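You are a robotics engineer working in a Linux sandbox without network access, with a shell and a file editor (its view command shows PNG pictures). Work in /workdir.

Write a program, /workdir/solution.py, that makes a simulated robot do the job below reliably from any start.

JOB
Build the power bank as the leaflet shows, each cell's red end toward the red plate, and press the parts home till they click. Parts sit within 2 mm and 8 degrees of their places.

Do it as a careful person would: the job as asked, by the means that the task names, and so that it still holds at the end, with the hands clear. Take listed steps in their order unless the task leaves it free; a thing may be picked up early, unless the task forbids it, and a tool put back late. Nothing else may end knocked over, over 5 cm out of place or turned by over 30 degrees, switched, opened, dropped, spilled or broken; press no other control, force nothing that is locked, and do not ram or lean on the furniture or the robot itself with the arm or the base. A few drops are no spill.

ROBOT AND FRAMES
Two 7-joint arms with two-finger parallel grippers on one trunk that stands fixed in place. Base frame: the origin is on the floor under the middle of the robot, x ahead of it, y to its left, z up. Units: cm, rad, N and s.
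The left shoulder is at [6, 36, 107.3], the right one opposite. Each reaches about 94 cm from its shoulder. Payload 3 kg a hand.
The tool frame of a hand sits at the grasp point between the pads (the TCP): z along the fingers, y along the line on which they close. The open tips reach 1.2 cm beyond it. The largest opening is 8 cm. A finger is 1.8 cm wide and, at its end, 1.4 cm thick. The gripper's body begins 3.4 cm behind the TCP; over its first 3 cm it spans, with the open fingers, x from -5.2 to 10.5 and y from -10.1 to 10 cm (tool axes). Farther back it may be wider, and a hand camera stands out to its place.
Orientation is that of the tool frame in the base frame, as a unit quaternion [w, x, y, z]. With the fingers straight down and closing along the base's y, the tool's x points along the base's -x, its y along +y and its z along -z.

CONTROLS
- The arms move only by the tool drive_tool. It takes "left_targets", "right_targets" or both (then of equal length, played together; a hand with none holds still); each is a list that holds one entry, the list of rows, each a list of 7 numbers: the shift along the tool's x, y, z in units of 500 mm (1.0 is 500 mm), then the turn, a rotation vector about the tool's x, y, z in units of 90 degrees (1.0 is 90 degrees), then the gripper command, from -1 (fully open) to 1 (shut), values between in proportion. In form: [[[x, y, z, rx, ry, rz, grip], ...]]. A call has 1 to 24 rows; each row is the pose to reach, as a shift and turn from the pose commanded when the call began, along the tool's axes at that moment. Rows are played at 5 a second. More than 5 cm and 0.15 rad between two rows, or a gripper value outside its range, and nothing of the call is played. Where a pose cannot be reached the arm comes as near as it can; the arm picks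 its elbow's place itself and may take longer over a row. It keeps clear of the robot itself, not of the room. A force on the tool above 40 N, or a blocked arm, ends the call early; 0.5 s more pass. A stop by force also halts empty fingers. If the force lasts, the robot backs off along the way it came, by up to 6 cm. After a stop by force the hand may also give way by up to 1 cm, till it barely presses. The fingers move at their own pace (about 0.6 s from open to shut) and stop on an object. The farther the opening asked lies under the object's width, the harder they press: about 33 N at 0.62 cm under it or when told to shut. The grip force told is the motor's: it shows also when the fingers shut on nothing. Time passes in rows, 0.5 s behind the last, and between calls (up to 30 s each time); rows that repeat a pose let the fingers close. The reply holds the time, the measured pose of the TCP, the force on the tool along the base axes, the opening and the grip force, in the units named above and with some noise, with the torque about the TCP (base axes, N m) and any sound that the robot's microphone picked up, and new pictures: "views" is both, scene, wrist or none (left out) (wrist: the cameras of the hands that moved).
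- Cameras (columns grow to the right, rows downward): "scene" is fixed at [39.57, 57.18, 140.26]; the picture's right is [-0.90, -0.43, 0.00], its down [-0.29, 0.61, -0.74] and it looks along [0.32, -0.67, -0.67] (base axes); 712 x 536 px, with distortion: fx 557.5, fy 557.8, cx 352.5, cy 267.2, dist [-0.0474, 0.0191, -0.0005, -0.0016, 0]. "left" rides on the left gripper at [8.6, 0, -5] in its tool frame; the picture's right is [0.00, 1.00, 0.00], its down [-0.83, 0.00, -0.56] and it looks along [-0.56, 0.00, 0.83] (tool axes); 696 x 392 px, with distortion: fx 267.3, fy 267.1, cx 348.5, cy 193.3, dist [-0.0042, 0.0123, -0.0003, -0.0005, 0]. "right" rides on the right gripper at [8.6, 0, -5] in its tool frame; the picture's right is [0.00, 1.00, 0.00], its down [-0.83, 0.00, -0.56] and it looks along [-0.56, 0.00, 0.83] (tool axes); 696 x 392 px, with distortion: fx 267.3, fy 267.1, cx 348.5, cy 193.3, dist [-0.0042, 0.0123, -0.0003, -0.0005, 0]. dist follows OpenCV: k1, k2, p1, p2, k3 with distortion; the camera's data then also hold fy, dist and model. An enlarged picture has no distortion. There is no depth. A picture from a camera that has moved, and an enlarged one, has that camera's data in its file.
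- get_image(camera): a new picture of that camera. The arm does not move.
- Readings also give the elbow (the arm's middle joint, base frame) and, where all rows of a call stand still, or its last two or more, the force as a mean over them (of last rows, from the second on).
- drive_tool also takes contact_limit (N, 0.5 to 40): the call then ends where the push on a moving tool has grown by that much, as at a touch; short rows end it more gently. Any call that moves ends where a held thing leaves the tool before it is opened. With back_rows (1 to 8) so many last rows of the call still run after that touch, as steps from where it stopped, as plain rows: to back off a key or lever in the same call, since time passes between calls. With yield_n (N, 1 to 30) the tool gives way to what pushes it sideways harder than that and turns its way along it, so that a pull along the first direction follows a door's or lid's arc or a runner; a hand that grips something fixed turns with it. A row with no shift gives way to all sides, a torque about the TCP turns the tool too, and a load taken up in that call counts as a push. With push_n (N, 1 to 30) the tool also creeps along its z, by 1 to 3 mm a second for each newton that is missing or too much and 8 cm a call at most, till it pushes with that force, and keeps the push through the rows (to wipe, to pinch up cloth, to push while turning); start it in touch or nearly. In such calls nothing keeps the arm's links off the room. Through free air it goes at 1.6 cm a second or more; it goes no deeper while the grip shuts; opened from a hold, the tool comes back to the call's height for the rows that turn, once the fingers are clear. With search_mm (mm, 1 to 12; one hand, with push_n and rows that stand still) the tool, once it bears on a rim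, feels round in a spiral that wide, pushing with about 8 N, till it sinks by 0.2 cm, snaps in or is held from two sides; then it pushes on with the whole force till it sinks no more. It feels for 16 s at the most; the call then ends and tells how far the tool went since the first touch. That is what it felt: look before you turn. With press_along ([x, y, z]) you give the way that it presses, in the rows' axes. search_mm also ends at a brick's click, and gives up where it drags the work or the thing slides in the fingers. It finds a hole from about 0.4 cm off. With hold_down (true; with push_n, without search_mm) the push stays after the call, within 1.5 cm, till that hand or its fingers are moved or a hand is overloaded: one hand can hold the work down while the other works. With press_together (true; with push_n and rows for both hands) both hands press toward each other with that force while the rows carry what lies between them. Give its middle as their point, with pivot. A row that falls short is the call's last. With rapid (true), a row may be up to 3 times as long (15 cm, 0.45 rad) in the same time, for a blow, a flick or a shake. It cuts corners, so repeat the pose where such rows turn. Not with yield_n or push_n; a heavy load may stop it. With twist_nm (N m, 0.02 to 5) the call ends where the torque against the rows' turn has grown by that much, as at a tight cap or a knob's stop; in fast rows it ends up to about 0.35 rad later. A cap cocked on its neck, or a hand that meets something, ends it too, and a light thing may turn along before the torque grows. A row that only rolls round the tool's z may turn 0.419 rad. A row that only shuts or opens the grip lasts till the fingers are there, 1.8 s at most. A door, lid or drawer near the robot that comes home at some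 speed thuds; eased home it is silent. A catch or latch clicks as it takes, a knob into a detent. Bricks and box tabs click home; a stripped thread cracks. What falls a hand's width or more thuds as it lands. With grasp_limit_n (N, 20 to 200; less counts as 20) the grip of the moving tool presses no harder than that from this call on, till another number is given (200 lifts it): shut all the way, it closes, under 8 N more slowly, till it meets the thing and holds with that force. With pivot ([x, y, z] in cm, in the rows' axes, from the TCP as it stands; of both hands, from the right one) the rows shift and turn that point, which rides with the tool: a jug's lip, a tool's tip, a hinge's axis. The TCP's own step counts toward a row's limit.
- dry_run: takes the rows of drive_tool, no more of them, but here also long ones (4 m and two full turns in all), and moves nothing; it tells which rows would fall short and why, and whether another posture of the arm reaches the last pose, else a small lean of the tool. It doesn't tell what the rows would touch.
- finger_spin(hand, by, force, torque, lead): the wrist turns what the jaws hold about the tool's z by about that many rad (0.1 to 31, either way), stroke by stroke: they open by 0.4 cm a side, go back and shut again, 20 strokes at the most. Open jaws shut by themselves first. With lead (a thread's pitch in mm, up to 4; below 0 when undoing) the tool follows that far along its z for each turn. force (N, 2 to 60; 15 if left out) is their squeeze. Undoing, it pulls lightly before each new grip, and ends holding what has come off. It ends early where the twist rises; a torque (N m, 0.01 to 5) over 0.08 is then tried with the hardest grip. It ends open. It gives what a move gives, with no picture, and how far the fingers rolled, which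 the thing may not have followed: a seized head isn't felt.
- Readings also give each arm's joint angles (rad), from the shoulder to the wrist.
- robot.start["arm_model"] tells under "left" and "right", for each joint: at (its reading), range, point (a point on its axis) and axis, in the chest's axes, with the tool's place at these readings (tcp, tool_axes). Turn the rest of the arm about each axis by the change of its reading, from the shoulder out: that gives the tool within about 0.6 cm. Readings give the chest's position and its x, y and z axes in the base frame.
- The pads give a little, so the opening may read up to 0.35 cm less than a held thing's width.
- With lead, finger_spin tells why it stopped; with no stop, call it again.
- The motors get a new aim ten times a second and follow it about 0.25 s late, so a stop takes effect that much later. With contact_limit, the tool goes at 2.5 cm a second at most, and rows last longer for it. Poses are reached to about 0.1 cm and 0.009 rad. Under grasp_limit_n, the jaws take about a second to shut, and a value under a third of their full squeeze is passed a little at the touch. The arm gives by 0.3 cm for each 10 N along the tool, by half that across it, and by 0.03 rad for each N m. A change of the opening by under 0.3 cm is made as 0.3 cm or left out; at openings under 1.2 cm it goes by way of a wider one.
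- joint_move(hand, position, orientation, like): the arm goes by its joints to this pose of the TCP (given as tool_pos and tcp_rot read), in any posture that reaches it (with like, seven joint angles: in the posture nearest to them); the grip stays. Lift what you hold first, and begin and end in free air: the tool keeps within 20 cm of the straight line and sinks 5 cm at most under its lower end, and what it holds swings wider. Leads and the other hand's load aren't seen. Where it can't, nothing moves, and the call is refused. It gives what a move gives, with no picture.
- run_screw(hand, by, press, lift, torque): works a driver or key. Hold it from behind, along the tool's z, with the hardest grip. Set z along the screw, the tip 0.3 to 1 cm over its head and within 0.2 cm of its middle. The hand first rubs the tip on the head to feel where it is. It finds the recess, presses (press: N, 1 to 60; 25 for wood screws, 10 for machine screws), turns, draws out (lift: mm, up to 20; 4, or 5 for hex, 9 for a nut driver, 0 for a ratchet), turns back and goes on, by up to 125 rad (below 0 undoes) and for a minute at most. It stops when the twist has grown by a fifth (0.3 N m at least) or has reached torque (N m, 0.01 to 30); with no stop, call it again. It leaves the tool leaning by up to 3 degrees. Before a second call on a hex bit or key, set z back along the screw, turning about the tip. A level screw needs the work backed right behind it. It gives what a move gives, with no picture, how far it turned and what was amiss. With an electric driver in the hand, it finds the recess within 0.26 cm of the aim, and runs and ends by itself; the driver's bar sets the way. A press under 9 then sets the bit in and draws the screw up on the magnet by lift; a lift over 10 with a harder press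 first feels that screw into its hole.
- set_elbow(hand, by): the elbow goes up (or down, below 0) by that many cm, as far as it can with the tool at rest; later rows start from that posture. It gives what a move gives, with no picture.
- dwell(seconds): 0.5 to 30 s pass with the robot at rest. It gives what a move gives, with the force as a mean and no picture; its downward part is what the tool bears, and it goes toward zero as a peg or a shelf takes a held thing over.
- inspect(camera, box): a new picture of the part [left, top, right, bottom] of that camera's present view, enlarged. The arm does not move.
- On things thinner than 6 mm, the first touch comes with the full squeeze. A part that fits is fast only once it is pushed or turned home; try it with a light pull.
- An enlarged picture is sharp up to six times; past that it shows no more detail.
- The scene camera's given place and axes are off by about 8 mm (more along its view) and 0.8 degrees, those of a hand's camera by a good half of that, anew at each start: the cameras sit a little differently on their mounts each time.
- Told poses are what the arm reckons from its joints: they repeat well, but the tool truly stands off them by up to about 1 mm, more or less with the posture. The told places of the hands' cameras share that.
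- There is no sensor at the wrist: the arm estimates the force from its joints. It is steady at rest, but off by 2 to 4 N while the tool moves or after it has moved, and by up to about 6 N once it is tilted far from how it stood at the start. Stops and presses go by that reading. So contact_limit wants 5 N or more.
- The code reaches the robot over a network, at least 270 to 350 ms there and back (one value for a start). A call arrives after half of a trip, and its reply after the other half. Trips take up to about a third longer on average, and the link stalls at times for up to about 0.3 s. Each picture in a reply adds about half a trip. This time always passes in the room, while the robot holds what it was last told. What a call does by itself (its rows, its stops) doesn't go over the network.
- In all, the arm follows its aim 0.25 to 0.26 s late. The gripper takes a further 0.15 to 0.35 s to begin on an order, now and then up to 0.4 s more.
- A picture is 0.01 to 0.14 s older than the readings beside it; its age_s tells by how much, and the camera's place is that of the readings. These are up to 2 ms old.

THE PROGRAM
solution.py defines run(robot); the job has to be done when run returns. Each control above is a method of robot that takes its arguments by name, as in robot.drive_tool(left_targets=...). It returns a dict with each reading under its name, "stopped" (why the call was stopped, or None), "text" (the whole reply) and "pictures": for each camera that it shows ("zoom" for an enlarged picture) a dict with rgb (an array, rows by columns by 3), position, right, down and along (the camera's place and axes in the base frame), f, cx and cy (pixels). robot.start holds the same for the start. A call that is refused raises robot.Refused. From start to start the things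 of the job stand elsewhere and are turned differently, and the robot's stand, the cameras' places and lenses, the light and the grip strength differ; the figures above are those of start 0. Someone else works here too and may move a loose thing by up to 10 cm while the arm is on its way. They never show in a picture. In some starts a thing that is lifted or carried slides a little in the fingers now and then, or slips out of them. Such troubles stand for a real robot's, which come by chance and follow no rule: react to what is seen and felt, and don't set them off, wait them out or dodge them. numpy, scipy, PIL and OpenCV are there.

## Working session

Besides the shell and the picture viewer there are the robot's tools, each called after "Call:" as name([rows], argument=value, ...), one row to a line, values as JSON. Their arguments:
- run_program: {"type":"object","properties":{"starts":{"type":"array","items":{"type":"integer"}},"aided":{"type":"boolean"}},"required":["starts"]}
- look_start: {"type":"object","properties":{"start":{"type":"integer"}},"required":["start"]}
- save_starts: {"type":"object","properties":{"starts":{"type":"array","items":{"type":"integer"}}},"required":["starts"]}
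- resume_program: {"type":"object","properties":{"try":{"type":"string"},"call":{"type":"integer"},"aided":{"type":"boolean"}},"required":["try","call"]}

Start 0 reads:
time_s: 0.0
left_tool_pos: [52.52, 13.15, 105.48]
left_tcp_rot: [0.0, 0.0, 1.0, 0.0]
left_contact_force: [0.0, 0.0, 0.0]
left_moment: [0.0, 0.0, 0.0]
left_finger_gap: 7.99
left_gripper_force: 0.1
left_joint angles: [0.36, -0.07, 0.094, 2.196, 0.007, 1.016, 0.452]
left_elbow: [11.3, 33.21, 139.4]
right_tool_pos: [51.3, -36.87, 105.24]
right_tcp_rot: [0.001, 0.003, 1.0, 0.002]
right_contact_force: [0.0, 0.0, 0.0]
right_moment: [0.0, 0.0, 0.0]
right_finger_gap: 7.99
right_gripper_force: 0.0
right_joint angles: [-0.04, -0.262, 0.019, 2.41, 0.01, 0.991, -0.023]
right_elbow: [5.79, -35.8, 140.01]
chest position: [0.01, 0.01, 107.3]
chest axes: [[1.0, 0.0, 0.0], [0.0, 1.0, 0.0], [0.0, 0.0, 1.0]]
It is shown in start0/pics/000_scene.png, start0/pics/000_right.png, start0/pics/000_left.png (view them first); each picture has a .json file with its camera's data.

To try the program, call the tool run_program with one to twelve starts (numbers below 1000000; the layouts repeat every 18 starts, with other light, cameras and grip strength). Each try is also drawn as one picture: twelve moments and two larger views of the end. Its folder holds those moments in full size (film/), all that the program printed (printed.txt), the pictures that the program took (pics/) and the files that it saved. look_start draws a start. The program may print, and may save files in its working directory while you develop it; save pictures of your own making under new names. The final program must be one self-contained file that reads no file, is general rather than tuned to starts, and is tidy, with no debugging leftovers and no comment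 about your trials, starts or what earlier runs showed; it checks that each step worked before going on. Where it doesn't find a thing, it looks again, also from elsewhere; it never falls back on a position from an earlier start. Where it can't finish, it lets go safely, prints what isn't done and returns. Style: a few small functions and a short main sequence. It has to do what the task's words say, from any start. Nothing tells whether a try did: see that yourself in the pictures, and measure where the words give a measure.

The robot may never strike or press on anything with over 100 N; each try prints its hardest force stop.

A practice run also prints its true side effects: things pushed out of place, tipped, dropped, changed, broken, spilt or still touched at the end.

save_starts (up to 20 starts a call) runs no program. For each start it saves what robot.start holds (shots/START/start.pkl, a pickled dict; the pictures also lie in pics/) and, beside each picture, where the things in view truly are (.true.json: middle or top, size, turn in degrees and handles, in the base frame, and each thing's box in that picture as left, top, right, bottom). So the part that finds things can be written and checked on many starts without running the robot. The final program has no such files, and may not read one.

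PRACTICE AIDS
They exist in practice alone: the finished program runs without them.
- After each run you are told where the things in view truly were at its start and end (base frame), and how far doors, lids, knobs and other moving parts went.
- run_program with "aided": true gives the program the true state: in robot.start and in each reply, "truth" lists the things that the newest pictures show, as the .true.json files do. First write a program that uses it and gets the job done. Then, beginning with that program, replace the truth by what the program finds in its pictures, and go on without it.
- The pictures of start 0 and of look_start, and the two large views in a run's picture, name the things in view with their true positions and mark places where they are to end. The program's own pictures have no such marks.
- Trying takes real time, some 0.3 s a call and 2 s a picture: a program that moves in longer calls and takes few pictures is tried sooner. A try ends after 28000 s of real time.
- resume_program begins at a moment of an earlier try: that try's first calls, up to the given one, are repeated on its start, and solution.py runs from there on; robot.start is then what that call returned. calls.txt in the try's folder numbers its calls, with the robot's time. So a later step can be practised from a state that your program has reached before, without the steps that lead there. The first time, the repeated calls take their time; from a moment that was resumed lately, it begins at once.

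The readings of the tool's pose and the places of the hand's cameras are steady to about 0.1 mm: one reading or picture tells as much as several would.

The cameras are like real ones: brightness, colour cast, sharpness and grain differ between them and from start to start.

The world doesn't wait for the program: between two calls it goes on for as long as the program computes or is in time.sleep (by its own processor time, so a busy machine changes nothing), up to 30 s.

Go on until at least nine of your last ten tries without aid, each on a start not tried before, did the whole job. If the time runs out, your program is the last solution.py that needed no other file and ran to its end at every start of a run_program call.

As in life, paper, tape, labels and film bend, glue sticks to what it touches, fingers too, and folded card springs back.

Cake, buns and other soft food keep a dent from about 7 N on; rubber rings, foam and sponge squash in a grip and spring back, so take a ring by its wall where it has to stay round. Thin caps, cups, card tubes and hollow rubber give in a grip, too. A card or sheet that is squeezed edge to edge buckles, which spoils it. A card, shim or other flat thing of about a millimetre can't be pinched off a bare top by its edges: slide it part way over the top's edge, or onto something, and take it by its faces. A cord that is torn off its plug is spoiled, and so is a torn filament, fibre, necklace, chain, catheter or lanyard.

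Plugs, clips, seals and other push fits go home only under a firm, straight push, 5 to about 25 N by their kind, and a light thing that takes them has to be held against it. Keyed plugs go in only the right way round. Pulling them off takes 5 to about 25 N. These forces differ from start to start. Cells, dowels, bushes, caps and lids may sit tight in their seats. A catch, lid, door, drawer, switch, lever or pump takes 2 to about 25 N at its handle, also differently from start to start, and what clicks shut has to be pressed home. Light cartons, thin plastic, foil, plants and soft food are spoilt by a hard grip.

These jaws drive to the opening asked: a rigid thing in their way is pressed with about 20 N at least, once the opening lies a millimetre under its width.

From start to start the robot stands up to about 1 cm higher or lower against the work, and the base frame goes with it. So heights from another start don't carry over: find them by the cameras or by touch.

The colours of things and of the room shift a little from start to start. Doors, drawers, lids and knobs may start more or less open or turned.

```bash
cd /workdir; ls -laR . | head -50; cat start0/pics/*.json; nproc; python3 -V
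```

```text
.:
total 16
drwxr-xr-x  4 agent agent 4096 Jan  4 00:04 .
drwxr-xr-x 22 root  root  4096 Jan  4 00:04 ..
drwxr-xr-x  2 agent agent 4096 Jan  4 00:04 pics
drwxr-xr-x  3 agent agent 4096 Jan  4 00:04 start0

./pics:
total 8
drwxr-xr-x 2 agent agent 4096 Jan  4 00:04 .
drwxr-xr-x 4 agent agent 4096 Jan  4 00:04 ..

./start0:
total 12
drwxr-xr-x 3 agent agent 4096 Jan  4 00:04 .
drwxr-xr-x 4 agent agent 4096 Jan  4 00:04 ..
drwxr-xr-x 2 agent agent 4096 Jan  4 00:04 pics

./start0/pics:
total 1180
drwxr-xr-x 2 agent agent   4096 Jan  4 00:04 .
drwxr-xr-x 3 agent agent   4096 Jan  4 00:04 ..
-rw-r--r-- 1 agent agent    270 Jan  1  1970 000_left.json
-rw-r--r-- 1 agent agent 353823 Jan  1  1970 000_left.png
-rw-r--r-- 1 agent agent    274 Jan  1  1970 000_right.json
-rw-r--r-- 1 agent agent 311512 Jan  1  1970 000_right.png
-rw-r--r-- 1 agent agent    275 Jan  1  1970 000_scene.json
-rw-r--r-- 1 agent agent 512638 Jan  1  1970 000_scene.png
{"position": [43.82, 13.15, 110.6], "right": [-0.0013, 1.0, 0.0003], "down": [0.8268, 0.001, 0.5625], "along": [0.5625, 0.001, -0.8268], "f": 267.3, "cx": 348.5, "cy": 193.3, "fy": 267.1, "dist": [-0.0042, 0.0123, -0.0003, -0.0005, 0], "model": "radial", "age_s": 0.014}{"position": [42.72, -36.96, 110.34], "right": [0.0043, 1.0, 0.0033], "down": [0.8255, -0.0054, 0.5644], "along": [0.5645, 0.0004, -0.8255], "f": 267.3, "cx": 348.5, "cy": 193.3, "fy": 267.1, "dist": [-0.0042, 0.0123, -0.0003, -0.0005, 0], "model": "radial", "age_s": 0.015}{"position": [39.57, 57.18, 140.26], "right": [-0.9021, -0.4315, 0.0], "down": [-0.2908, 0.608, -0.7387], "along": [0.3187, -0.6664, -0.674], "f": 557.5, "cx": 352.5, "cy": 267.2, "fy": 557.8, "dist": [-0.0474, 0.0191, -0.0005, -0.0016, 0], "model": "radial", "age_s": 0.082}2
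Python 3.13.15
```

View /workdir/start0/pics/000_scene.png

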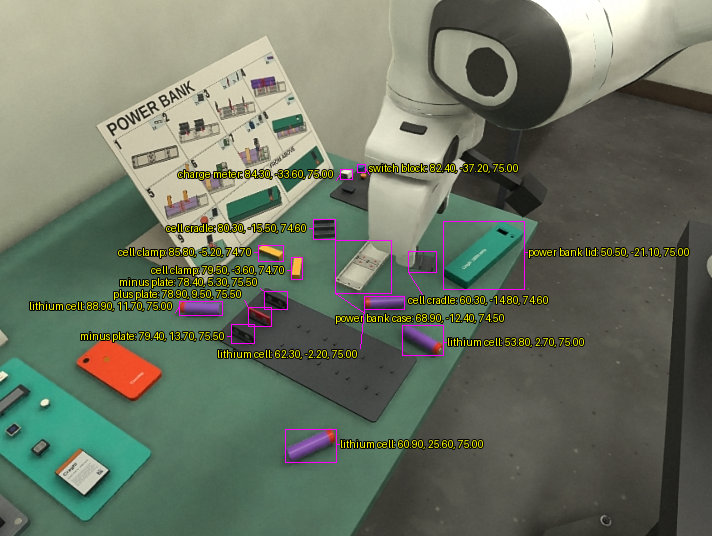

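View /workdir/start0/pics/000_right.png

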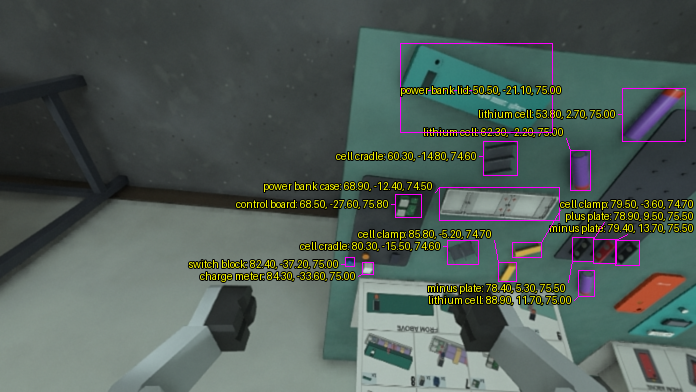

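View /workdir/start0/pics/000_left.png

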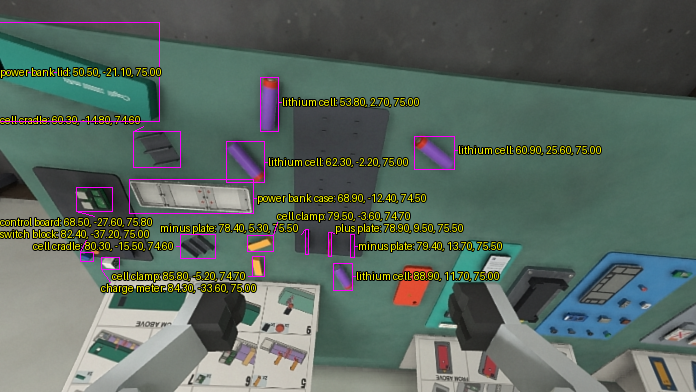

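Call:
save_starts(starts=[0,1,2,3,4,5,6,7,8,9,10,11,12,13,14,15,16,17])

```text
shots/0: start.pkl, pics/000_scene.true.json, pics/000_right.true.json, pics/000_left.true.json
shots/1: start.pkl, pics/000_scene.true.json, pics/000_right.true.json, pics/000_left.true.json
shots/2: start.pkl, pics/000_scene.true.json, pics/000_right.true.json, pics/000_left.true.json
shots/3: start.pkl, pics/000_scene.true.json, pics/000_right.true.json, pics/000_left.true.json
shots/4: start.pkl, pics/000_scene.true.json, pics/000_right.true.json, pics/000_left.true.json
shots/5: start.pkl, pics/000_scene.true.json, pics/000_right.true.json, pics/000_left.true.json
shots/6: start.pkl, pics/000_scene.true.json, pics/000_right.true.json, pics/000_left.true.json
shots/7: start.pkl, pics/000_scene.true.json, pics/000_right.true.json, pics/000_left.true.json
shots/8: start.pkl, pics/000_scene.true.json, pics/000_right.true.json, pics/000_left.true.json
shots/9: start.pkl, pics/000_scene.true.json, pics/000_right.true.json, pics/000_left.true.json
shots/10: start.pkl, pics/000_scene.true.json, pics/000_right.true.json, pics/000_left.true.json
shots/11: start.pkl, pics/000_scene.true.json, pics/000_right.true.json, pics/000_left.true.json
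shots/12: start.pkl, pics/000_scene.true.json, pics/000_right.true.json, pics/000_left.true.json
shots/13: start.pkl, pics/000_scene.true.json, pics/000_right.true.json, pics/000_left.true.json
shots/14: start.pkl, pics/000_scene.true.json, pics/000_right.true.json, pics/000_left.true.json
shots/15: start.pkl, pics/000_scene.true.json, pics/000_right.true.json, pics/000_left.true.json
shots/16: start.pkl, pics/000_scene.true.json, pics/000_right.true.json, pics/000_left.true.json
shots/17: start.pkl, pics/000_scene.true.json, pics/000_right.true.json, pics/000_left.true.json
```

Call:
look_start(start=1)

```text
time_s: 0.0
left_tool_pos: [57.84, 24.21, 102.16]
left_tcp_rot: [0.0, 0.001, 1.0, 0.0]
left_contact_force: [0.0, 0.0, 0.0]
left_moment: [0.0, 0.0, 0.0]
left_finger_gap: 7.99
left_gripper_force: 0.0
left_joint angles: [0.136, 0.007, 0.087, 2.194, -0.002, 0.941, 0.223]
left_elbow: [14.31, 34.11, 138.79]
right_tool_pos: [65.34, -22.5, 97.99]
right_tcp_rot: [0.001, -0.001, 1.0, 0.0]
right_contact_force: [0.0, 0.0, 0.0]
right_moment: [0.0, 0.0, 0.0]
right_finger_gap: 7.99
right_gripper_force: 0.1
right_joint angles: [0.143, 0.276, 0.086, 1.948, -0.03, 0.916, 0.243]
right_elbow: [22.2, -32.9, 135.51]
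chest position: [0.0, -0.01, 107.3]
chest axes: [[1.0, -0.0003, 0.0], [0.0003, 1.0, 0.0], [0.0, 0.0, 1.0]]
pictures: runs/002_start1/pics/000_scene.png, runs/002_start1/pics/000_right.png, runs/002_start1/pics/000_left.png
```

```bash
cd /workdir; ls -R shots/0 runs; cat shots/0/pics/000_scene.true.json; echo; cat shots/0/pics/000_right.true.json; python3 -c "
import pickle
s=pickle.load(open('shots/0/start.pkl','rb'))
for k,v in s.items():
    if k!='pictures': print(k,repr(v))
    else:
        for c,p in v.items(): print(c,{a:(b if a!='rgb' else b.shape) for a,b in p.items()})
"
```

```text
runs:
002_start1

runs/002_start1:
pics

runs/002_start1/pics:
000_left.json
000_left.png
000_right.json
000_right.png
000_scene.json
000_scene.png

shots/0:
pics
start.pkl

shots/0/pics:
000_left.json
000_left.png
000_left.true.json
000_right.json
000_right.png
000_right.true.json
000_scene.json
000_scene.png
000_scene.true.json
{"time_s": 0.0, "things": [{"name": "power bank case", "centre": [68.9, -12.4, 74.5], "size": [18.4, 5.0, 0.8], "yaw": -95.0, "tilt": 0, "foot_top_z": [74.1, 74.9], "box": [335, 240, 391, 293]}, {"name": "minus plate", "centre": [79.4, 13.7, 75.5], "size": [0.2, 4.3, 1.9], "yaw": -96.0, "tilt": 0, "foot_top_z": [74.5, 76.4], "box": [231, 324, 254, 343]}, {"name": "plus plate", "centre": [78.9, 9.5, 75.5], "size": [0.2, 4.3, 1.9], "yaw": -96.0, "tilt": 0, "foot_top_z": [74.5, 76.4], "box": [248, 307, 271, 326]}, {"name": "minus plate", "centre": [78.4, 5.3, 75.5], "size": [0.2, 4.3, 1.9], "yaw": -96.0, "tilt": 0, "foot_top_z": [74.5, 76.4], "box": [264, 291, 287, 309]}, {"name": "cell cradle", "centre": [80.3, -15.5, 74.6], "size": [4.0, 4.5, 1.1], "yaw": 29.0, "tilt": 0, "foot_top_z": [74.1, 75.2], "box": [313, 219, 335, 239]}, {"name": "lithium cell", "centre":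 [60.9, 25.6, 75.0], "size": [6.5, 1.8, 1.8], "yaw": -127.0, "tilt": 0, "foot_top_z": [74.1, 75.9], "box": [285, 429, 336, 462]}, {"name": "lithium cell", "centre": [53.8, 2.7, 75.0], "size": [6.5, 1.8, 1.8], "yaw": 166.0, "tilt": 0, "foot_top_z": [74.1, 75.9], "box": [402, 325, 443, 355]}, {"name": "cell cradle", "centre": [60.3, -14.8, 74.6], "size": [4.0, 4.5, 1.1], "yaw": -79.0, "tilt": 0, "foot_top_z": [74.1, 75.2], "box": [408, 251, 436, 272]}, {"name": "lithium cell", "centre": [88.9, 11.7, 75.0], "size": [6.5, 1.8, 1.8], "yaw": 21.0, "tilt": 0, "foot_top_z": [74.1, 75.9], "box": [179, 301, 222, 315]}, {"name": "lithium cell", "centre": [62.3, -2.2, 75.0], "size": [6.5, 1.8, 1.8], "yaw": 29.0, "tilt": 0, "foot_top_z": [74.1, 75.9], "box": [364, 296, 404, 309]}, {"name": "control board", "centre": [68.5, -27.6, 75.8], "size": [3.2, 4.0, 1.1], "yaw": -98.0, "tilt": 0, "foot_top_z": [75.2, 76.3]}, {"name": "cell clamp", "centre": [85.8, -5.2, 74.7], "size": [1.4, 4.5, 1.1], "yaw": 86.0, "tilt": 0, "foot_top_z": [74.1, 75.2], "box": [258, 245, 283, 261]}, {"name": "cell clamp", "centre": [79.5, -3.6, 74.7], "size": [1.4, 4.5, 1.1], "yaw": -156.0, "tilt": 0, "foot_top_z": [74.1, 75.2], "box": [291, 257, 302, 279]}, {"name": "charge meter", "centre": [84.3, -33.6, 75.0], "size": [1.3, 2.2, 1.6], "yaw": -8.0, "tilt": 91, "foot_top_z": [74.1, 75.9], "box": [340, 169, 352, 179]}, {"name": "switch block", "centre": [82.4, -37.2, 75.0], "size": [1.0, 1.0, 1.6], "yaw": -114.0, "tilt": 90, "foot_top_z": [74.5, 75.5], "box": [357, 164, 365, 172]}, {"name": "power bank lid", "centre": [50.5, -21.1, 75.0], "size": [18.4, 5.0, 1.8], "yaw": -108.0, "tilt": 0, "foot_top_z": [74.1, 75.9], "box": [443, 221, 524, 289]}]}
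{"time_s": 0.0, "things": [{"name": "power bank case", "centre": [68.9, -12.4, 74.5], "size": [18.4, 5.0, 0.8], "yaw": -95.0, "tilt": 0, "foot_top_z": [74.1, 74.9], "box": [439, 187, 559, 220]}, {"name": "minus plate", "centre": [79.4, 13.7, 75.5], "size": [0.2, 4.3, 1.9], "yaw": -96.0, "tilt": 0, "foot_top_z": [74.5, 76.4], "box": [615, 240, 639, 265]}, {"name": "plus plate", "centre": [78.9, 9.5, 75.5], "size": [0.2, 4.3, 1.9], "yaw": -96.0, "tilt": 0, "foot_top_z": [74.5, 76.4], "box": [593, 239, 616, 263]}, {"name": "minus plate", "centre": [78.4, 5.3, 75.5], "size": [0.2, 4.3, 1.9], "yaw": -96.0, "tilt": 0, "foot_top_z": [74.5, 76.4], "box": [572, 237, 593, 261]}, {"name": "cell cradle", "centre": [80.3, -15.5, 74.6], "size": [4.0, 4.5, 1.1], "yaw": 29.0, "tilt": 0, "foot_top_z": [74.1, 75.2], "box": [447, 240, 478, 264]}, {"name": "lithium cell", "centre": [60.9, 25.6, 75.0], "size": [6.5, 1.8, 1.8], "yaw": -127.0, "tilt": 0, "foot_top_z": [74.1, 75.9]}, {"name": "lithium cell", "centre": [53.8, 2.7, 75.0], "size": [6.5, 1.8, 1.8], "yaw": 166.0, "tilt": 0, "foot_top_z": [74.1, 75.9], "box": [622, 88, 685, 141]}, {"name": "cell cradle", "centre": [60.3, -14.8, 74.6], "size": [4.0, 4.5, 1.1], "yaw": -79.0, "tilt": 0, "foot_top_z": [74.1, 75.2], "box": [483, 141, 517, 175]}, {"name": "lithium cell", "centre": [88.9, 11.7, 75.0], "size": [6.5, 1.8, 1.8], "yaw": 21.0, "tilt": 0, "foot_top_z": [74.1, 75.9], "box": [578, 270, 594, 296]}, {"name": "lithium cell", "centre": [62.3, -2.2, 75.0], "size": [6.5, 1.8, 1.8], "yaw": 29.0, "tilt": 0, "foot_top_z": [74.1, 75.9], "box": [570, 150, 590, 190]}, {"name": "control board", "centre": [68.5, -27.6, 75.8], "size": [3.2, 4.0, 1.1], "yaw": -98.0, "tilt": 0, "foot_top_z": [75.2, 76.3], "box": [395, 194, 421, 217]}, {"name": "cell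 clamp", "centre": [85.8, -5.2, 74.7], "size": [1.4, 4.5, 1.1], "yaw": 86.0, "tilt": 0, "foot_top_z": [74.1, 75.2], "box": [498, 262, 516, 281]}, {"name": "cell clamp", "centre": [79.5, -3.6, 74.7], "size": [1.4, 4.5, 1.1], "yaw": -156.0, "tilt": 0, "foot_top_z": [74.1, 75.2], "box": [512, 242, 541, 257]}, {"name": "charge meter", "centre": [84.3, -33.6, 75.0], "size": [1.3, 2.2, 1.6], "yaw": -8.0, "tilt": 91, "foot_top_z": [74.1, 75.9], "box": [362, 262, 373, 274]}, {"name": "switch block", "centre": [82.4, -37.2, 75.0], "size": [1.0, 1.0, 1.6], "yaw": -114.0, "tilt": 90, "foot_top_z": [74.5, 75.5], "box": [345, 257, 354, 266]}, {"name": "power bank lid", "centre": [50.5, -21.1, 75.0], "size": [18.4, 5.0, 1.8], "yaw": -108.0, "tilt": 0, "foot_top_z": [74.1, 75.9], "box": [400, 43, 552, 132]}]}stopped None
text 'time_s: 0.0\nleft_tool_pos: [52.52, 13.15, 105.48]\nleft_tcp_rot: [0.0, 0.0, 1.0, 0.0]\nleft_contact_force: [0.0, 0.0, 0.0]\nleft_moment: [0.0, 0.0, 0.0]\nleft_finger_gap: 7.99\nleft_gripper_force: 0.1\nleft_joint angles: [0.36, -0.07, 0.094, 2.196, 0.007, 1.016, 0.452]\nleft_elbow: [11.3, 33.21, 139.4]\nright_tool_pos: [51.3, -36.87, 105.24]\nright_tcp_rot: [0.001, 0.003, 1.0, 0.002]\nright_contact_force: [0.0, 0.0, 0.0]\nright_moment: [0.0, 0.0, 0.0]\nright_finger_gap: 7.99\nright_gripper_force: 0.0\nright_joint angles: [-0.04, -0.262, 0.019, 2.41, 0.01, 0.991, -0.023]\nright_elbow: [5.79, -35.8, 140.01]\nchest position: [0.01, 0.01, 107.3]\nchest axes: [[1.0, 0.0, 0.0], [0.0, 1.0, 0.0], [0.0, 0.0, 1.0]]'
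time_s 0.0
left_tool_pos [52.52, 13.15, 105.48]
left_tcp_rot [0.0, 0.0, 1.0, 0.0]
left_contact_force [0.0, 0.0, 0.0]
left_moment [0.0, 0.0, 0.0]
left_finger_gap 7.99
left_gripper_force 0.1
left_joint angles [0.36, -0.07, 0.094, 2.196, 0.007, 1.016, 0.452]
left_elbow [11.3, 33.21, 139.4]
right_tool_pos [51.3, -36.87, 105.24]
right_tcp_rot [0.001, 0.003, 1.0, 0.002]
right_contact_force [0.0, 0.0, 0.0]
right_moment [0.0, 0.0, 0.0]
right_finger_gap 7.99
right_gripper_force 0.0
right_joint angles [-0.04, -0.262, 0.019, 2.41, 0.01, 0.991, -0.023]
right_elbow [5.79, -35.8, 140.01]
chest position [0.01, 0.01, 107.3]
chest axes [[1.0, 0.0, 0.0], [0.0, 1.0, 0.0], [0.0, 0.0, 1.0]]
scene {'position': array([ 39.57,  57.18, 140.26]), 'right': array([-0.9021, -0.4315,  0.    ]), 'down': array([-0.2908,  0.608 , -0.7387]), 'along': array([ 0.3187, -0.6664, -0.674 ]), 'f': 557.5, 'cx': 352.5, 'cy': 267.2, 'fy': 557.8, 'dist': array([-0.0474,  0.0191, -0.0005, -0.0016,  0.    ]), 'model': 'radial', 'age_s': 0.082, 'rgb': (536, 712, 3)}
right {'position': array([ 42.72, -36.96, 110.34]), 'right': array([0.0043, 1.    , 0.0033]), 'down': array([ 0.8255, -0.0054,  0.5644]), 'along': array([ 5.645e-01,  4.000e-04, -8.255e-01]), 'f': 267.3, 'cx': 348.5, 'cy': 193.3, 'fy': 267.1, 'dist': array([-0.0042,  0.0123, -0.0003, -0.0005,  0.    ]), 'model': 'radial', 'age_s': 0.015, 'rgb': (392, 696, 3)}
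left {'position': array([ 43.82,  13.15, 110.6 ]), 'right': array([-1.3e-03,  1.0e+00,  3.0e-04]), 'down': array([0.8268, 0.001 , 0.5625]), 'along': array([ 0.5625,  0.001 , -0.8268]), 'f': 267.3, 'cx': 348.5, 'cy': 193.3, 'fy': 267.1, 'dist': array([-0.0042,  0.0123, -0.0003, -0.0005,  0.    ]), 'model': 'radial', 'age_s': 0.014, 'rgb': (392, 696, 3)}
arm_model {'left': {'at': [0.36006, -0.06964, 0.09495, 2.19493, 0.00768, 1.01596, 0.45134], 'range': [[-2.86234, 2.86234], [-1.72788, 1.72788], [-2.86234, 2.86234], [0.10472, 3.03687], [-2.86234, 2.86234], [-0.57596, 3.12414], [-3.64774, 2.07694]], 'point': [[6.0, 36.0, 0.0], [6.0, 36.0, 0.0], [3.94, 36.77, 31.52], [11.33, 33.16, 32.09], [44.6, 16.99, 18.88], [44.6, 16.99, 18.88], [52.52, 13.15, 8.18]], 'axis': [[0.0, 0.0, -1.0], [0.3524, 0.9359, 0.0], [0.0651, -0.0245, -0.9976], [0.4393, 0.8983, 0.0066], [-0.7651, 0.3703, 0.5267], [0.4357, 0.9001, 0.0001], [-0.0001, -0.0001, 1.0]], 'slides': [False, False, False, False, False, False, False], 'tcp': [52.52, 13.15, -1.82], 'tool_axes': [[-1.0, -0.0005, -0.0001], [-0.0005, 1.0, 0.0001], [0.0001, 0.0001, -1.0]]}, 'right': {'at': [-0.04067, -0.2618, 0.02007, 2.40978, 0.0103, 0.9917, -0.02251], 'range': [[-2.86234, 2.86234], [-1.72788, 1.72788], [-2.86234, 2.86234], [0.10472, 3.03687], [-2.86234, 2.86234], [-0.57596, 3.12414], [-3.64774, 2.07694]], 'point': [[6.0, -36.0, 0.0], [6.0, -36.0, 0.0], [-2.17, -35.67, 30.52], [5.8, -35.83, 32.66], [42.47, -36.68, 18.61], [42.47, -36.68, 18.61], [51.28, -36.89, 7.93]], 'axis': [[0.0, 0.0, 1.0], [0.0407, 0.9992, 0.0], [-0.2586, 0.0105, 0.9659], [0.0214, 0.9998, -0.0052], [0.8377, -0.0208, -0.5457], [0.027, 0.9996, 0.0035], [0.0019, 0.0034, -1.0]], 'slides': [False, False, False, False, False, False, False], 'tcp': [51.3, -36.85, -2.07],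 'tool_axes': [[-1.0, 0.0046, -0.0019], [0.0046, 1.0, 0.0034], [0.0019, 0.0034, -1.0]]}}
```

View /workdir/runs/002_start1/pics/000_scene.png

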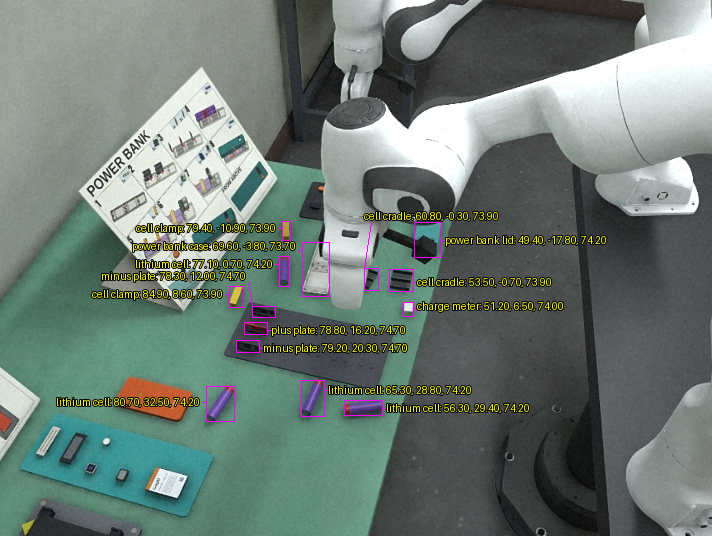

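View /workdir/runs/002_start1/pics/000_right.png

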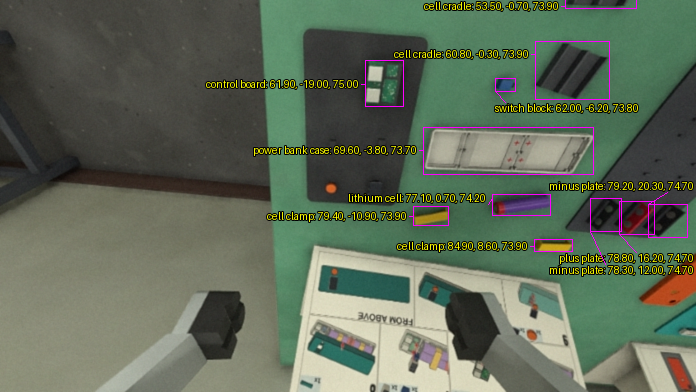

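```bash
cd /workdir; cat > truthall.py <<'E'
import json,glob,pickle
for s in range(18):
    seen={}
    for c in ('scene','right','left'):
        for t in json.load(open(f'shots/{s}/pics/000_{c}.true.json'))['things']:
            seen[(t['name'],tuple(t['centre']))]=t
    st=pickle.load(open(f'shots/{s}/start.pkl','rb'))
    print('== start',s,st['left_tool_pos'],st['right_tool_pos'],st['pictures']['scene']['position'], len(seen))
    for k in sorted(seen):
        t=seen[k]; print('  ',t['name'],t['centre'],t['size'] if s<1 else '',t['yaw'],t['tilt'],t['foot_top_z'],{a:b for a,b in t.items() if a not in('name','centre','size','yaw','tilt','foot_top_z','box')} or '')
E
python3 truthall.py > truthall.txt; head -110 truthall.txt; grep == truthall.txt
```

```text
== start 0 [52.52, 13.15, 105.48] [51.3, -36.87, 105.24] [ 39.57  57.18 140.26] 16
   cell clamp [79.5, -3.6, 74.7] [1.4, 4.5, 1.1] -156.0 0 [74.1, 75.2] 
   cell clamp [85.8, -5.2, 74.7] [1.4, 4.5, 1.1] 86.0 0 [74.1, 75.2] 
   cell cradle [60.3, -14.8, 74.6] [4.0, 4.5, 1.1] -79.0 0 [74.1, 75.2] 
   cell cradle [80.3, -15.5, 74.6] [4.0, 4.5, 1.1] 29.0 0 [74.1, 75.2] 
   charge meter [84.3, -33.6, 75.0] [1.3, 2.2, 1.6] -8.0 91 [74.1, 75.9] 
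   control board [68.5, -27.6, 75.8] [3.2, 4.0, 1.1] -98.0 0 [75.2, 76.3] 
   lithium cell [53.8, 2.7, 75.0] [6.5, 1.8, 1.8] 166.0 0 [74.1, 75.9] 
   lithium cell [60.9, 25.6, 75.0] [6.5, 1.8, 1.8] -127.0 0 [74.1, 75.9] 
   lithium cell [62.3, -2.2, 75.0] [6.5, 1.8, 1.8] 29.0 0 [74.1, 75.9] 
   lithium cell [88.9, 11.7, 75.0] [6.5, 1.8, 1.8] 21.0 0 [74.1, 75.9] 
   minus plate [78.4, 5.3, 75.5] [0.2, 4.3, 1.9] -96.0 0 [74.5, 76.4] 
   minus plate [79.4, 13.7, 75.5] [0.2, 4.3, 1.9] -96.0 0 [74.5, 76.4] 
   plus plate [78.9, 9.5, 75.5] [0.2, 4.3, 1.9] -96.0 0 [74.5, 76.4] 
   power bank case [68.9, -12.4, 74.5] [18.4, 5.0, 0.8] -95.0 0 [74.1, 74.9] 
   power bank lid [50.5, -21.1, 75.0] [18.4, 5.0, 1.8] -108.0 0 [74.1, 75.9] 
   switch block [82.4, -37.2, 75.0] [1.0, 1.0, 1.6] -114.0 90 [74.5, 75.5] 
== start 1 [57.84, 24.21, 102.16] [65.34, -22.5, 97.99] [ 46.65  90.   175.6 ] 16
   cell clamp [79.4, -10.9, 73.9]  14.0 0 [73.3, 74.4] 
   cell clamp [84.9, 8.6, 73.9]  179.0 0 [73.3, 74.4] 
   cell cradle [53.5, -0.7, 73.9]  177.0 0 [73.3, 74.4] 
   cell cradle [60.8, -0.3, 73.9]  -16.0 0 [73.3, 74.4] 
   charge meter [51.2, 6.5, 74.0]  -176.0 90 [73.3, 74.6] 
   control board [61.9, -19.0, 75.0]  -93.0 0 [74.4, 75.5] 
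   lithium cell [56.3, 29.4, 74.2]  18.0 0 [73.3, 75.1] 
   lithium cell [65.3, 28.8, 74.2]  -99.0 0 [73.3, 75.1] 
   lithium cell [77.1, 0.7, 74.2]  -78.0 0 [73.3, 75.1] 
   lithium cell [80.7, 32.5, 74.2]  -105.0 0 [73.3, 75.1] 
   minus plate [78.3, 12.0, 74.7]  -96.0 0 [73.7, 75.6] 
   minus plate [79.2, 20.3, 74.7]  -96.0 0 [73.7, 75.6] 
   plus plate [78.8, 16.2, 74.7]  -96.0 0 [73.7, 75.6] 
   power bank case [69.6, -3.8, 73.7]  -92.0 0 [73.3, 74.1] 
   power bank lid [49.4, -17.8, 74.2]  89.0 0 [73.3, 75.1] 
   switch block [62.0, -6.2, 73.8]  85.0 90 [73.3, 74.3] 
== start 2 [50.36, 19.32, 104.94] [47.0, -22.5, 107.32] [ 50.01 -56.96 145.8 ] 16
   cell clamp [70.4, -0.5, 73.7]  -147.0 0 [73.1, 74.3] 
   cell clamp [77.2, 7.6, 73.7]  21.0 0 [73.1, 74.3] 
   cell cradle [51.5, 1.8, 73.7]  6.0 0 [73.1, 74.2] 
   cell cradle [77.4, -3.0, 73.7]  -75.0 0 [73.1, 74.2] 
   charge meter [67.5, -6.1, 73.8]  13.0 90 [73.1, 74.4] 
   control board [60.1, -18.9, 74.8]  -83.0 0 [74.2, 75.3] 
   lithium cell [47.9, 9.0, 74.3]  63.0 5 [73.1, 75.4] 
   lithium cell [49.3, 33.1, 74.0]  72.0 0 [73.1, 74.9] 
   lithium cell [60.7, 24.6, 74.4]  -25.0 0 [73.5, 75.3] 
   lithium cell [61.2, 31.9, 74.0]  -41.0 0 [73.1, 74.9] 
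   minus plate [68.5, 24.0, 74.5]  -84.0 0 [73.5, 75.4] 
   minus plate [69.3, 15.7, 74.5]  -84.0 0 [73.5, 75.4] 
   plus plate [68.9, 19.8, 74.5]  -84.0 0 [73.5, 75.4] 
   power bank case [59.7, -0.3, 73.5]  103.0 0 [73.1, 73.9] 
   power bank lid [49.4, -13.9, 74.0]  -75.0 0 [73.1, 75.0] 
   switch block [79.0, -23.6, 73.6]  -165.0 90 [73.1, 74.1] 
== start 3 [46.79, 23.93, 107.55] [53.71, -10.61, 104.31] [ 24.09 -50.27 139.24] 16
   cell clamp [57.3, 35.8, 75.5]  -6.0 0 [74.9, 76.0] 
   cell clamp [64.6, -4.1, 75.5]  -74.0 0 [74.9, 76.0] 
   cell cradle [45.4, 5.7, 75.4]  45.0 0 [74.9, 76.0] 
   cell cradle [77.8, 27.2, 75.4]  158.0 0 [74.9, 76.0] 
   charge meter [63.7, -17.3, 76.0]  8.0 90 [75.3, 76.6] 
   control board [48.1, -15.1, 76.6]  -95.0 0 [76.0, 77.1] 
   lithium cell [42.6, 29.8, 76.2]  100.0 0 [75.3, 77.1] 
   lithium cell [48.1, 14.6, 76.0]  75.0 4 [74.9, 77.2] 
   lithium cell [63.8, 33.5, 75.8]  25.0 0 [74.9, 76.7] 
   lithium cell [68.0, 7.2, 75.8]  86.0 0 [74.9, 76.7] 
   minus plate [64.0, 18.0, 76.3]  -95.0 0 [75.3, 77.2] 
   minus plate [64.7, 26.4, 76.3]  -95.0 0 [75.3, 77.2] 
   plus plate [64.4, 22.2, 76.3]  -95.0 0 [75.3, 77.2] 
   power bank case [55.4, 0.8, 75.3]  -109.0 0 [74.9, 75.7] 
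   power bank lid [39.4, -11.1, 75.8]  -91.0 0 [74.9, 76.7] 
   switch block [60.6, -23.6, 75.8]  178.0 90 [75.3, 76.3] 
== start 4 [49.36, 17.65, 105.81] [56.59, -22.66, 97.14] [  8.66  -7.44 167.63] 16
   cell clamp [39.9, -5.1, 74.1]  -24.0 0 [73.6, 74.7] 
   cell clamp [59.6, -6.5, 74.1]  43.0 0 [73.6, 74.7] 
   cell cradle [43.7, -12.4, 74.1]  -61.0 0 [73.6, 74.6] 
   cell cradle [52.7, -7.2, 74.1]  -114.0 0 [73.6, 74.6] 
   charge meter [64.6, -7.1, 74.2]  97.0 90 [73.6, 74.9] 
   control board [48.4, -21.3, 75.2]  -83.0 0 [74.7, 75.8] 
   lithium cell [31.3, 20.1, 74.8]  43.0 6 [73.5, 76.0] 
   lithium cell [36.5, 12.6, 74.9]  3.0 0 [74.0, 75.8] 
   lithium cell [52.0, 23.4, 74.9]  -73.0 0 [74.0, 75.8] 
   lithium cell [54.8, 32.5, 74.5]  94.0 0 [73.6, 75.4] 
   minus plate [57.3, 22.3, 74.9]  -86.0 0 [74.0, 75.9] 
   minus plate [58.0, 13.9, 74.9]  -86.0 0 [74.0, 75.9] 
   plus plate [57.7, 18.1, 74.9]  -86.0 0 [74.0, 75.9] 
   power bank case [56.2, 4.3, 74.0]  3.0 0 [73.6, 74.4] 
   power bank lid [36.8, -19.3, 74.5]  -83.0 0 [73.6, 75.4] 
   switch block [43.4, 3.7, 74.1]  84.0 90 [73.6, 74.6] 
== start 5 [50.09, 24.63, 101.74] [62.43, -17.42, 101.99] [ 26.96  -3.2  167.35] 16
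   cell clamp [69.7, 3.4, 74.3]  49.0 0 [73.7, 74.9] 
   cell clamp [75.2, -4.7, 74.3]  105.0 0 [73.7, 74.9] 
   cell cradle [52.3, 3.4, 74.3]  -35.0 0 [73.7, 74.8] 
   cell cradle [54.7, -6.2, 74.3]  -32.0 0 [73.7, 74.8] 
   charge meter [59.9, -8.5, 74.4]  78.0 90 [73.7, 75.0] 
   control board [60.5, -14.2, 75.4]  -83.0 0 [74.8, 75.9] 
   lithium cell [48.4, 28.0, 75.1]  109.0 0 [74.1, 76.0] 
   lithium cell [55.1, 17.2, 75.1]  -32.0 0 [74.1, 76.0] 
   lithium cell [66.2, 37.1, 74.7]  -53.0 0 [73.7, 75.6] 
   lithium cell [72.6, 11.9, 74.7]  49.0 0 [73.7, 75.6] 
   minus plate [68.0, 26.9, 75.1]  -87.0 0 [74.1, 76.0] 
   minus plate [68.5, 18.5, 75.1]  -87.0 0 [74.1, 76.0] 
   plus plate [68.2, 22.7, 75.1]  -87.0 0 [74.1, 76.0] 
   power bank case [62.3, 3.0, 74.1]  -86.0 0 [73.7, 74.5] 
   power bank lid [46.4, -16.0, 74.7]  -87.0 0 [73.7, 75.6] 
   switch block [76.1, 3.1, 74.2]  -79.0 90 [73.7, 74.7] 
== start 6 [56.61, 25.99, 99.92] [63.17, -18.96, 104.44] [ 18.19   2.91 170.87] 16
   cell clamp [66.9, 2.9, 74.8]  -90.0 0 [74.2, 75.4] 
   cell clamp [71.3, -1.9, 74.8]  96.0 0 [74.2, 75.4] 
   cell cradle [46.6, 6.0, 74.8]  -90.0 0 [74.2, 75.3] 
   cell cradle [70.2, 8.6, 74.8]  167.0 0 [74.2, 75.3] 
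   charge meter [71.2, -3.8, 75.3]  -83.0 90 [74.2, 76.4] 
   control board [57.9, -14.3, 75.9]  -88.0 0 [75.3, 76.4] 
   lithium cell [44.5, 26.2, 75.6]  96.0 0 [74.6, 76.5] 
== start 0 [52.52, 13.15, 105.48] [51.3, -36.87, 105.24] [ 39.57  57.18 140.26] 16
== start 1 [57.84, 24.21, 102.16] [65.34, -22.5, 97.99] [ 46.65  90.   175.6 ] 16
== start 2 [50.36, 19.32, 104.94] [47.0, -22.5, 107.32] [ 50.01 -56.96 145.8 ] 16
== start 3 [46.79, 23.93, 107.55] [53.71, -10.61, 104.31] [ 24.09 -50.27 139.24] 16
== start 4 [49.36, 17.65, 105.81] [56.59, -22.66, 97.14] [  8.66  -7.44 167.63] 16
== start 5 [50.09, 24.63, 101.74] [62.43, -17.42, 101.99] [ 26.96  -3.2  167.35] 16
== start 6 [56.61, 25.99, 99.92] [63.17, -18.96, 104.44] [ 18.19   2.91 170.87] 16
== start 7 [64.73, 22.89, 102.07] [48.0, -24.36, 103.98] [ 26.49 -62.96 135.82] 16
== start 8 [43.57, 27.22, 97.3] [67.83, -12.82, 99.59] [ 23.33 -77.58 154.54] 16
== start 9 [55.11, 18.57, 102.74] [56.13, -36.77, 97.76] [ 29.75 -10.92 171.04] 16
== start 10 [51.54, 36.39, 101.96] [59.54, -10.36, 105.43] [ 26.09 -52.71 139.6 ] 16
== start 11 [53.41, 30.5, 104.23] [59.83, -19.83, 96.53] [ 33.78 100.   157.8 ] 16
== start 12 [62.58, 17.86, 101.7] [53.09, -29.92, 101.08] [ 43.55 -25.81 173.14] 16
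== start 13 [53.92, 23.9, 100.09] [59.99, -21.47, 108.8] [ 45.22  24.78 170.88] 16
== start 14 [48.67, 22.55, 104.75] [49.53, -16.36, 104.39] [ 42.01  17.03 168.57] 16
== start 15 [53.05, 27.21, 99.58] [50.19, -20.91, 104.98] [ 33.88 104.8  156.25] 16
== start 16 [61.56, 26.43, 106.31] [53.59, -22.38, 102.01] [ 31.63  24.79 179.69] 16
== start 17 [54.32, 26.87, 101.0] [46.27, -23.47, 99.78] [ 43.77  74.56 138.63] 16
```

```bash
cd /workdir; python3 -c "
from PIL import Image
for k in range(3):
    im=Image.new('RGB',(712*3,536*2))
    for i in range(6):
        im.paste(Image.open(f'shots/{k*6+i}/pics/000_scene.png'),((i%3)*712,(i//3)*536))
    im.save(f'pics/scenes{k}.png')
"
```

```text
(no output)
```

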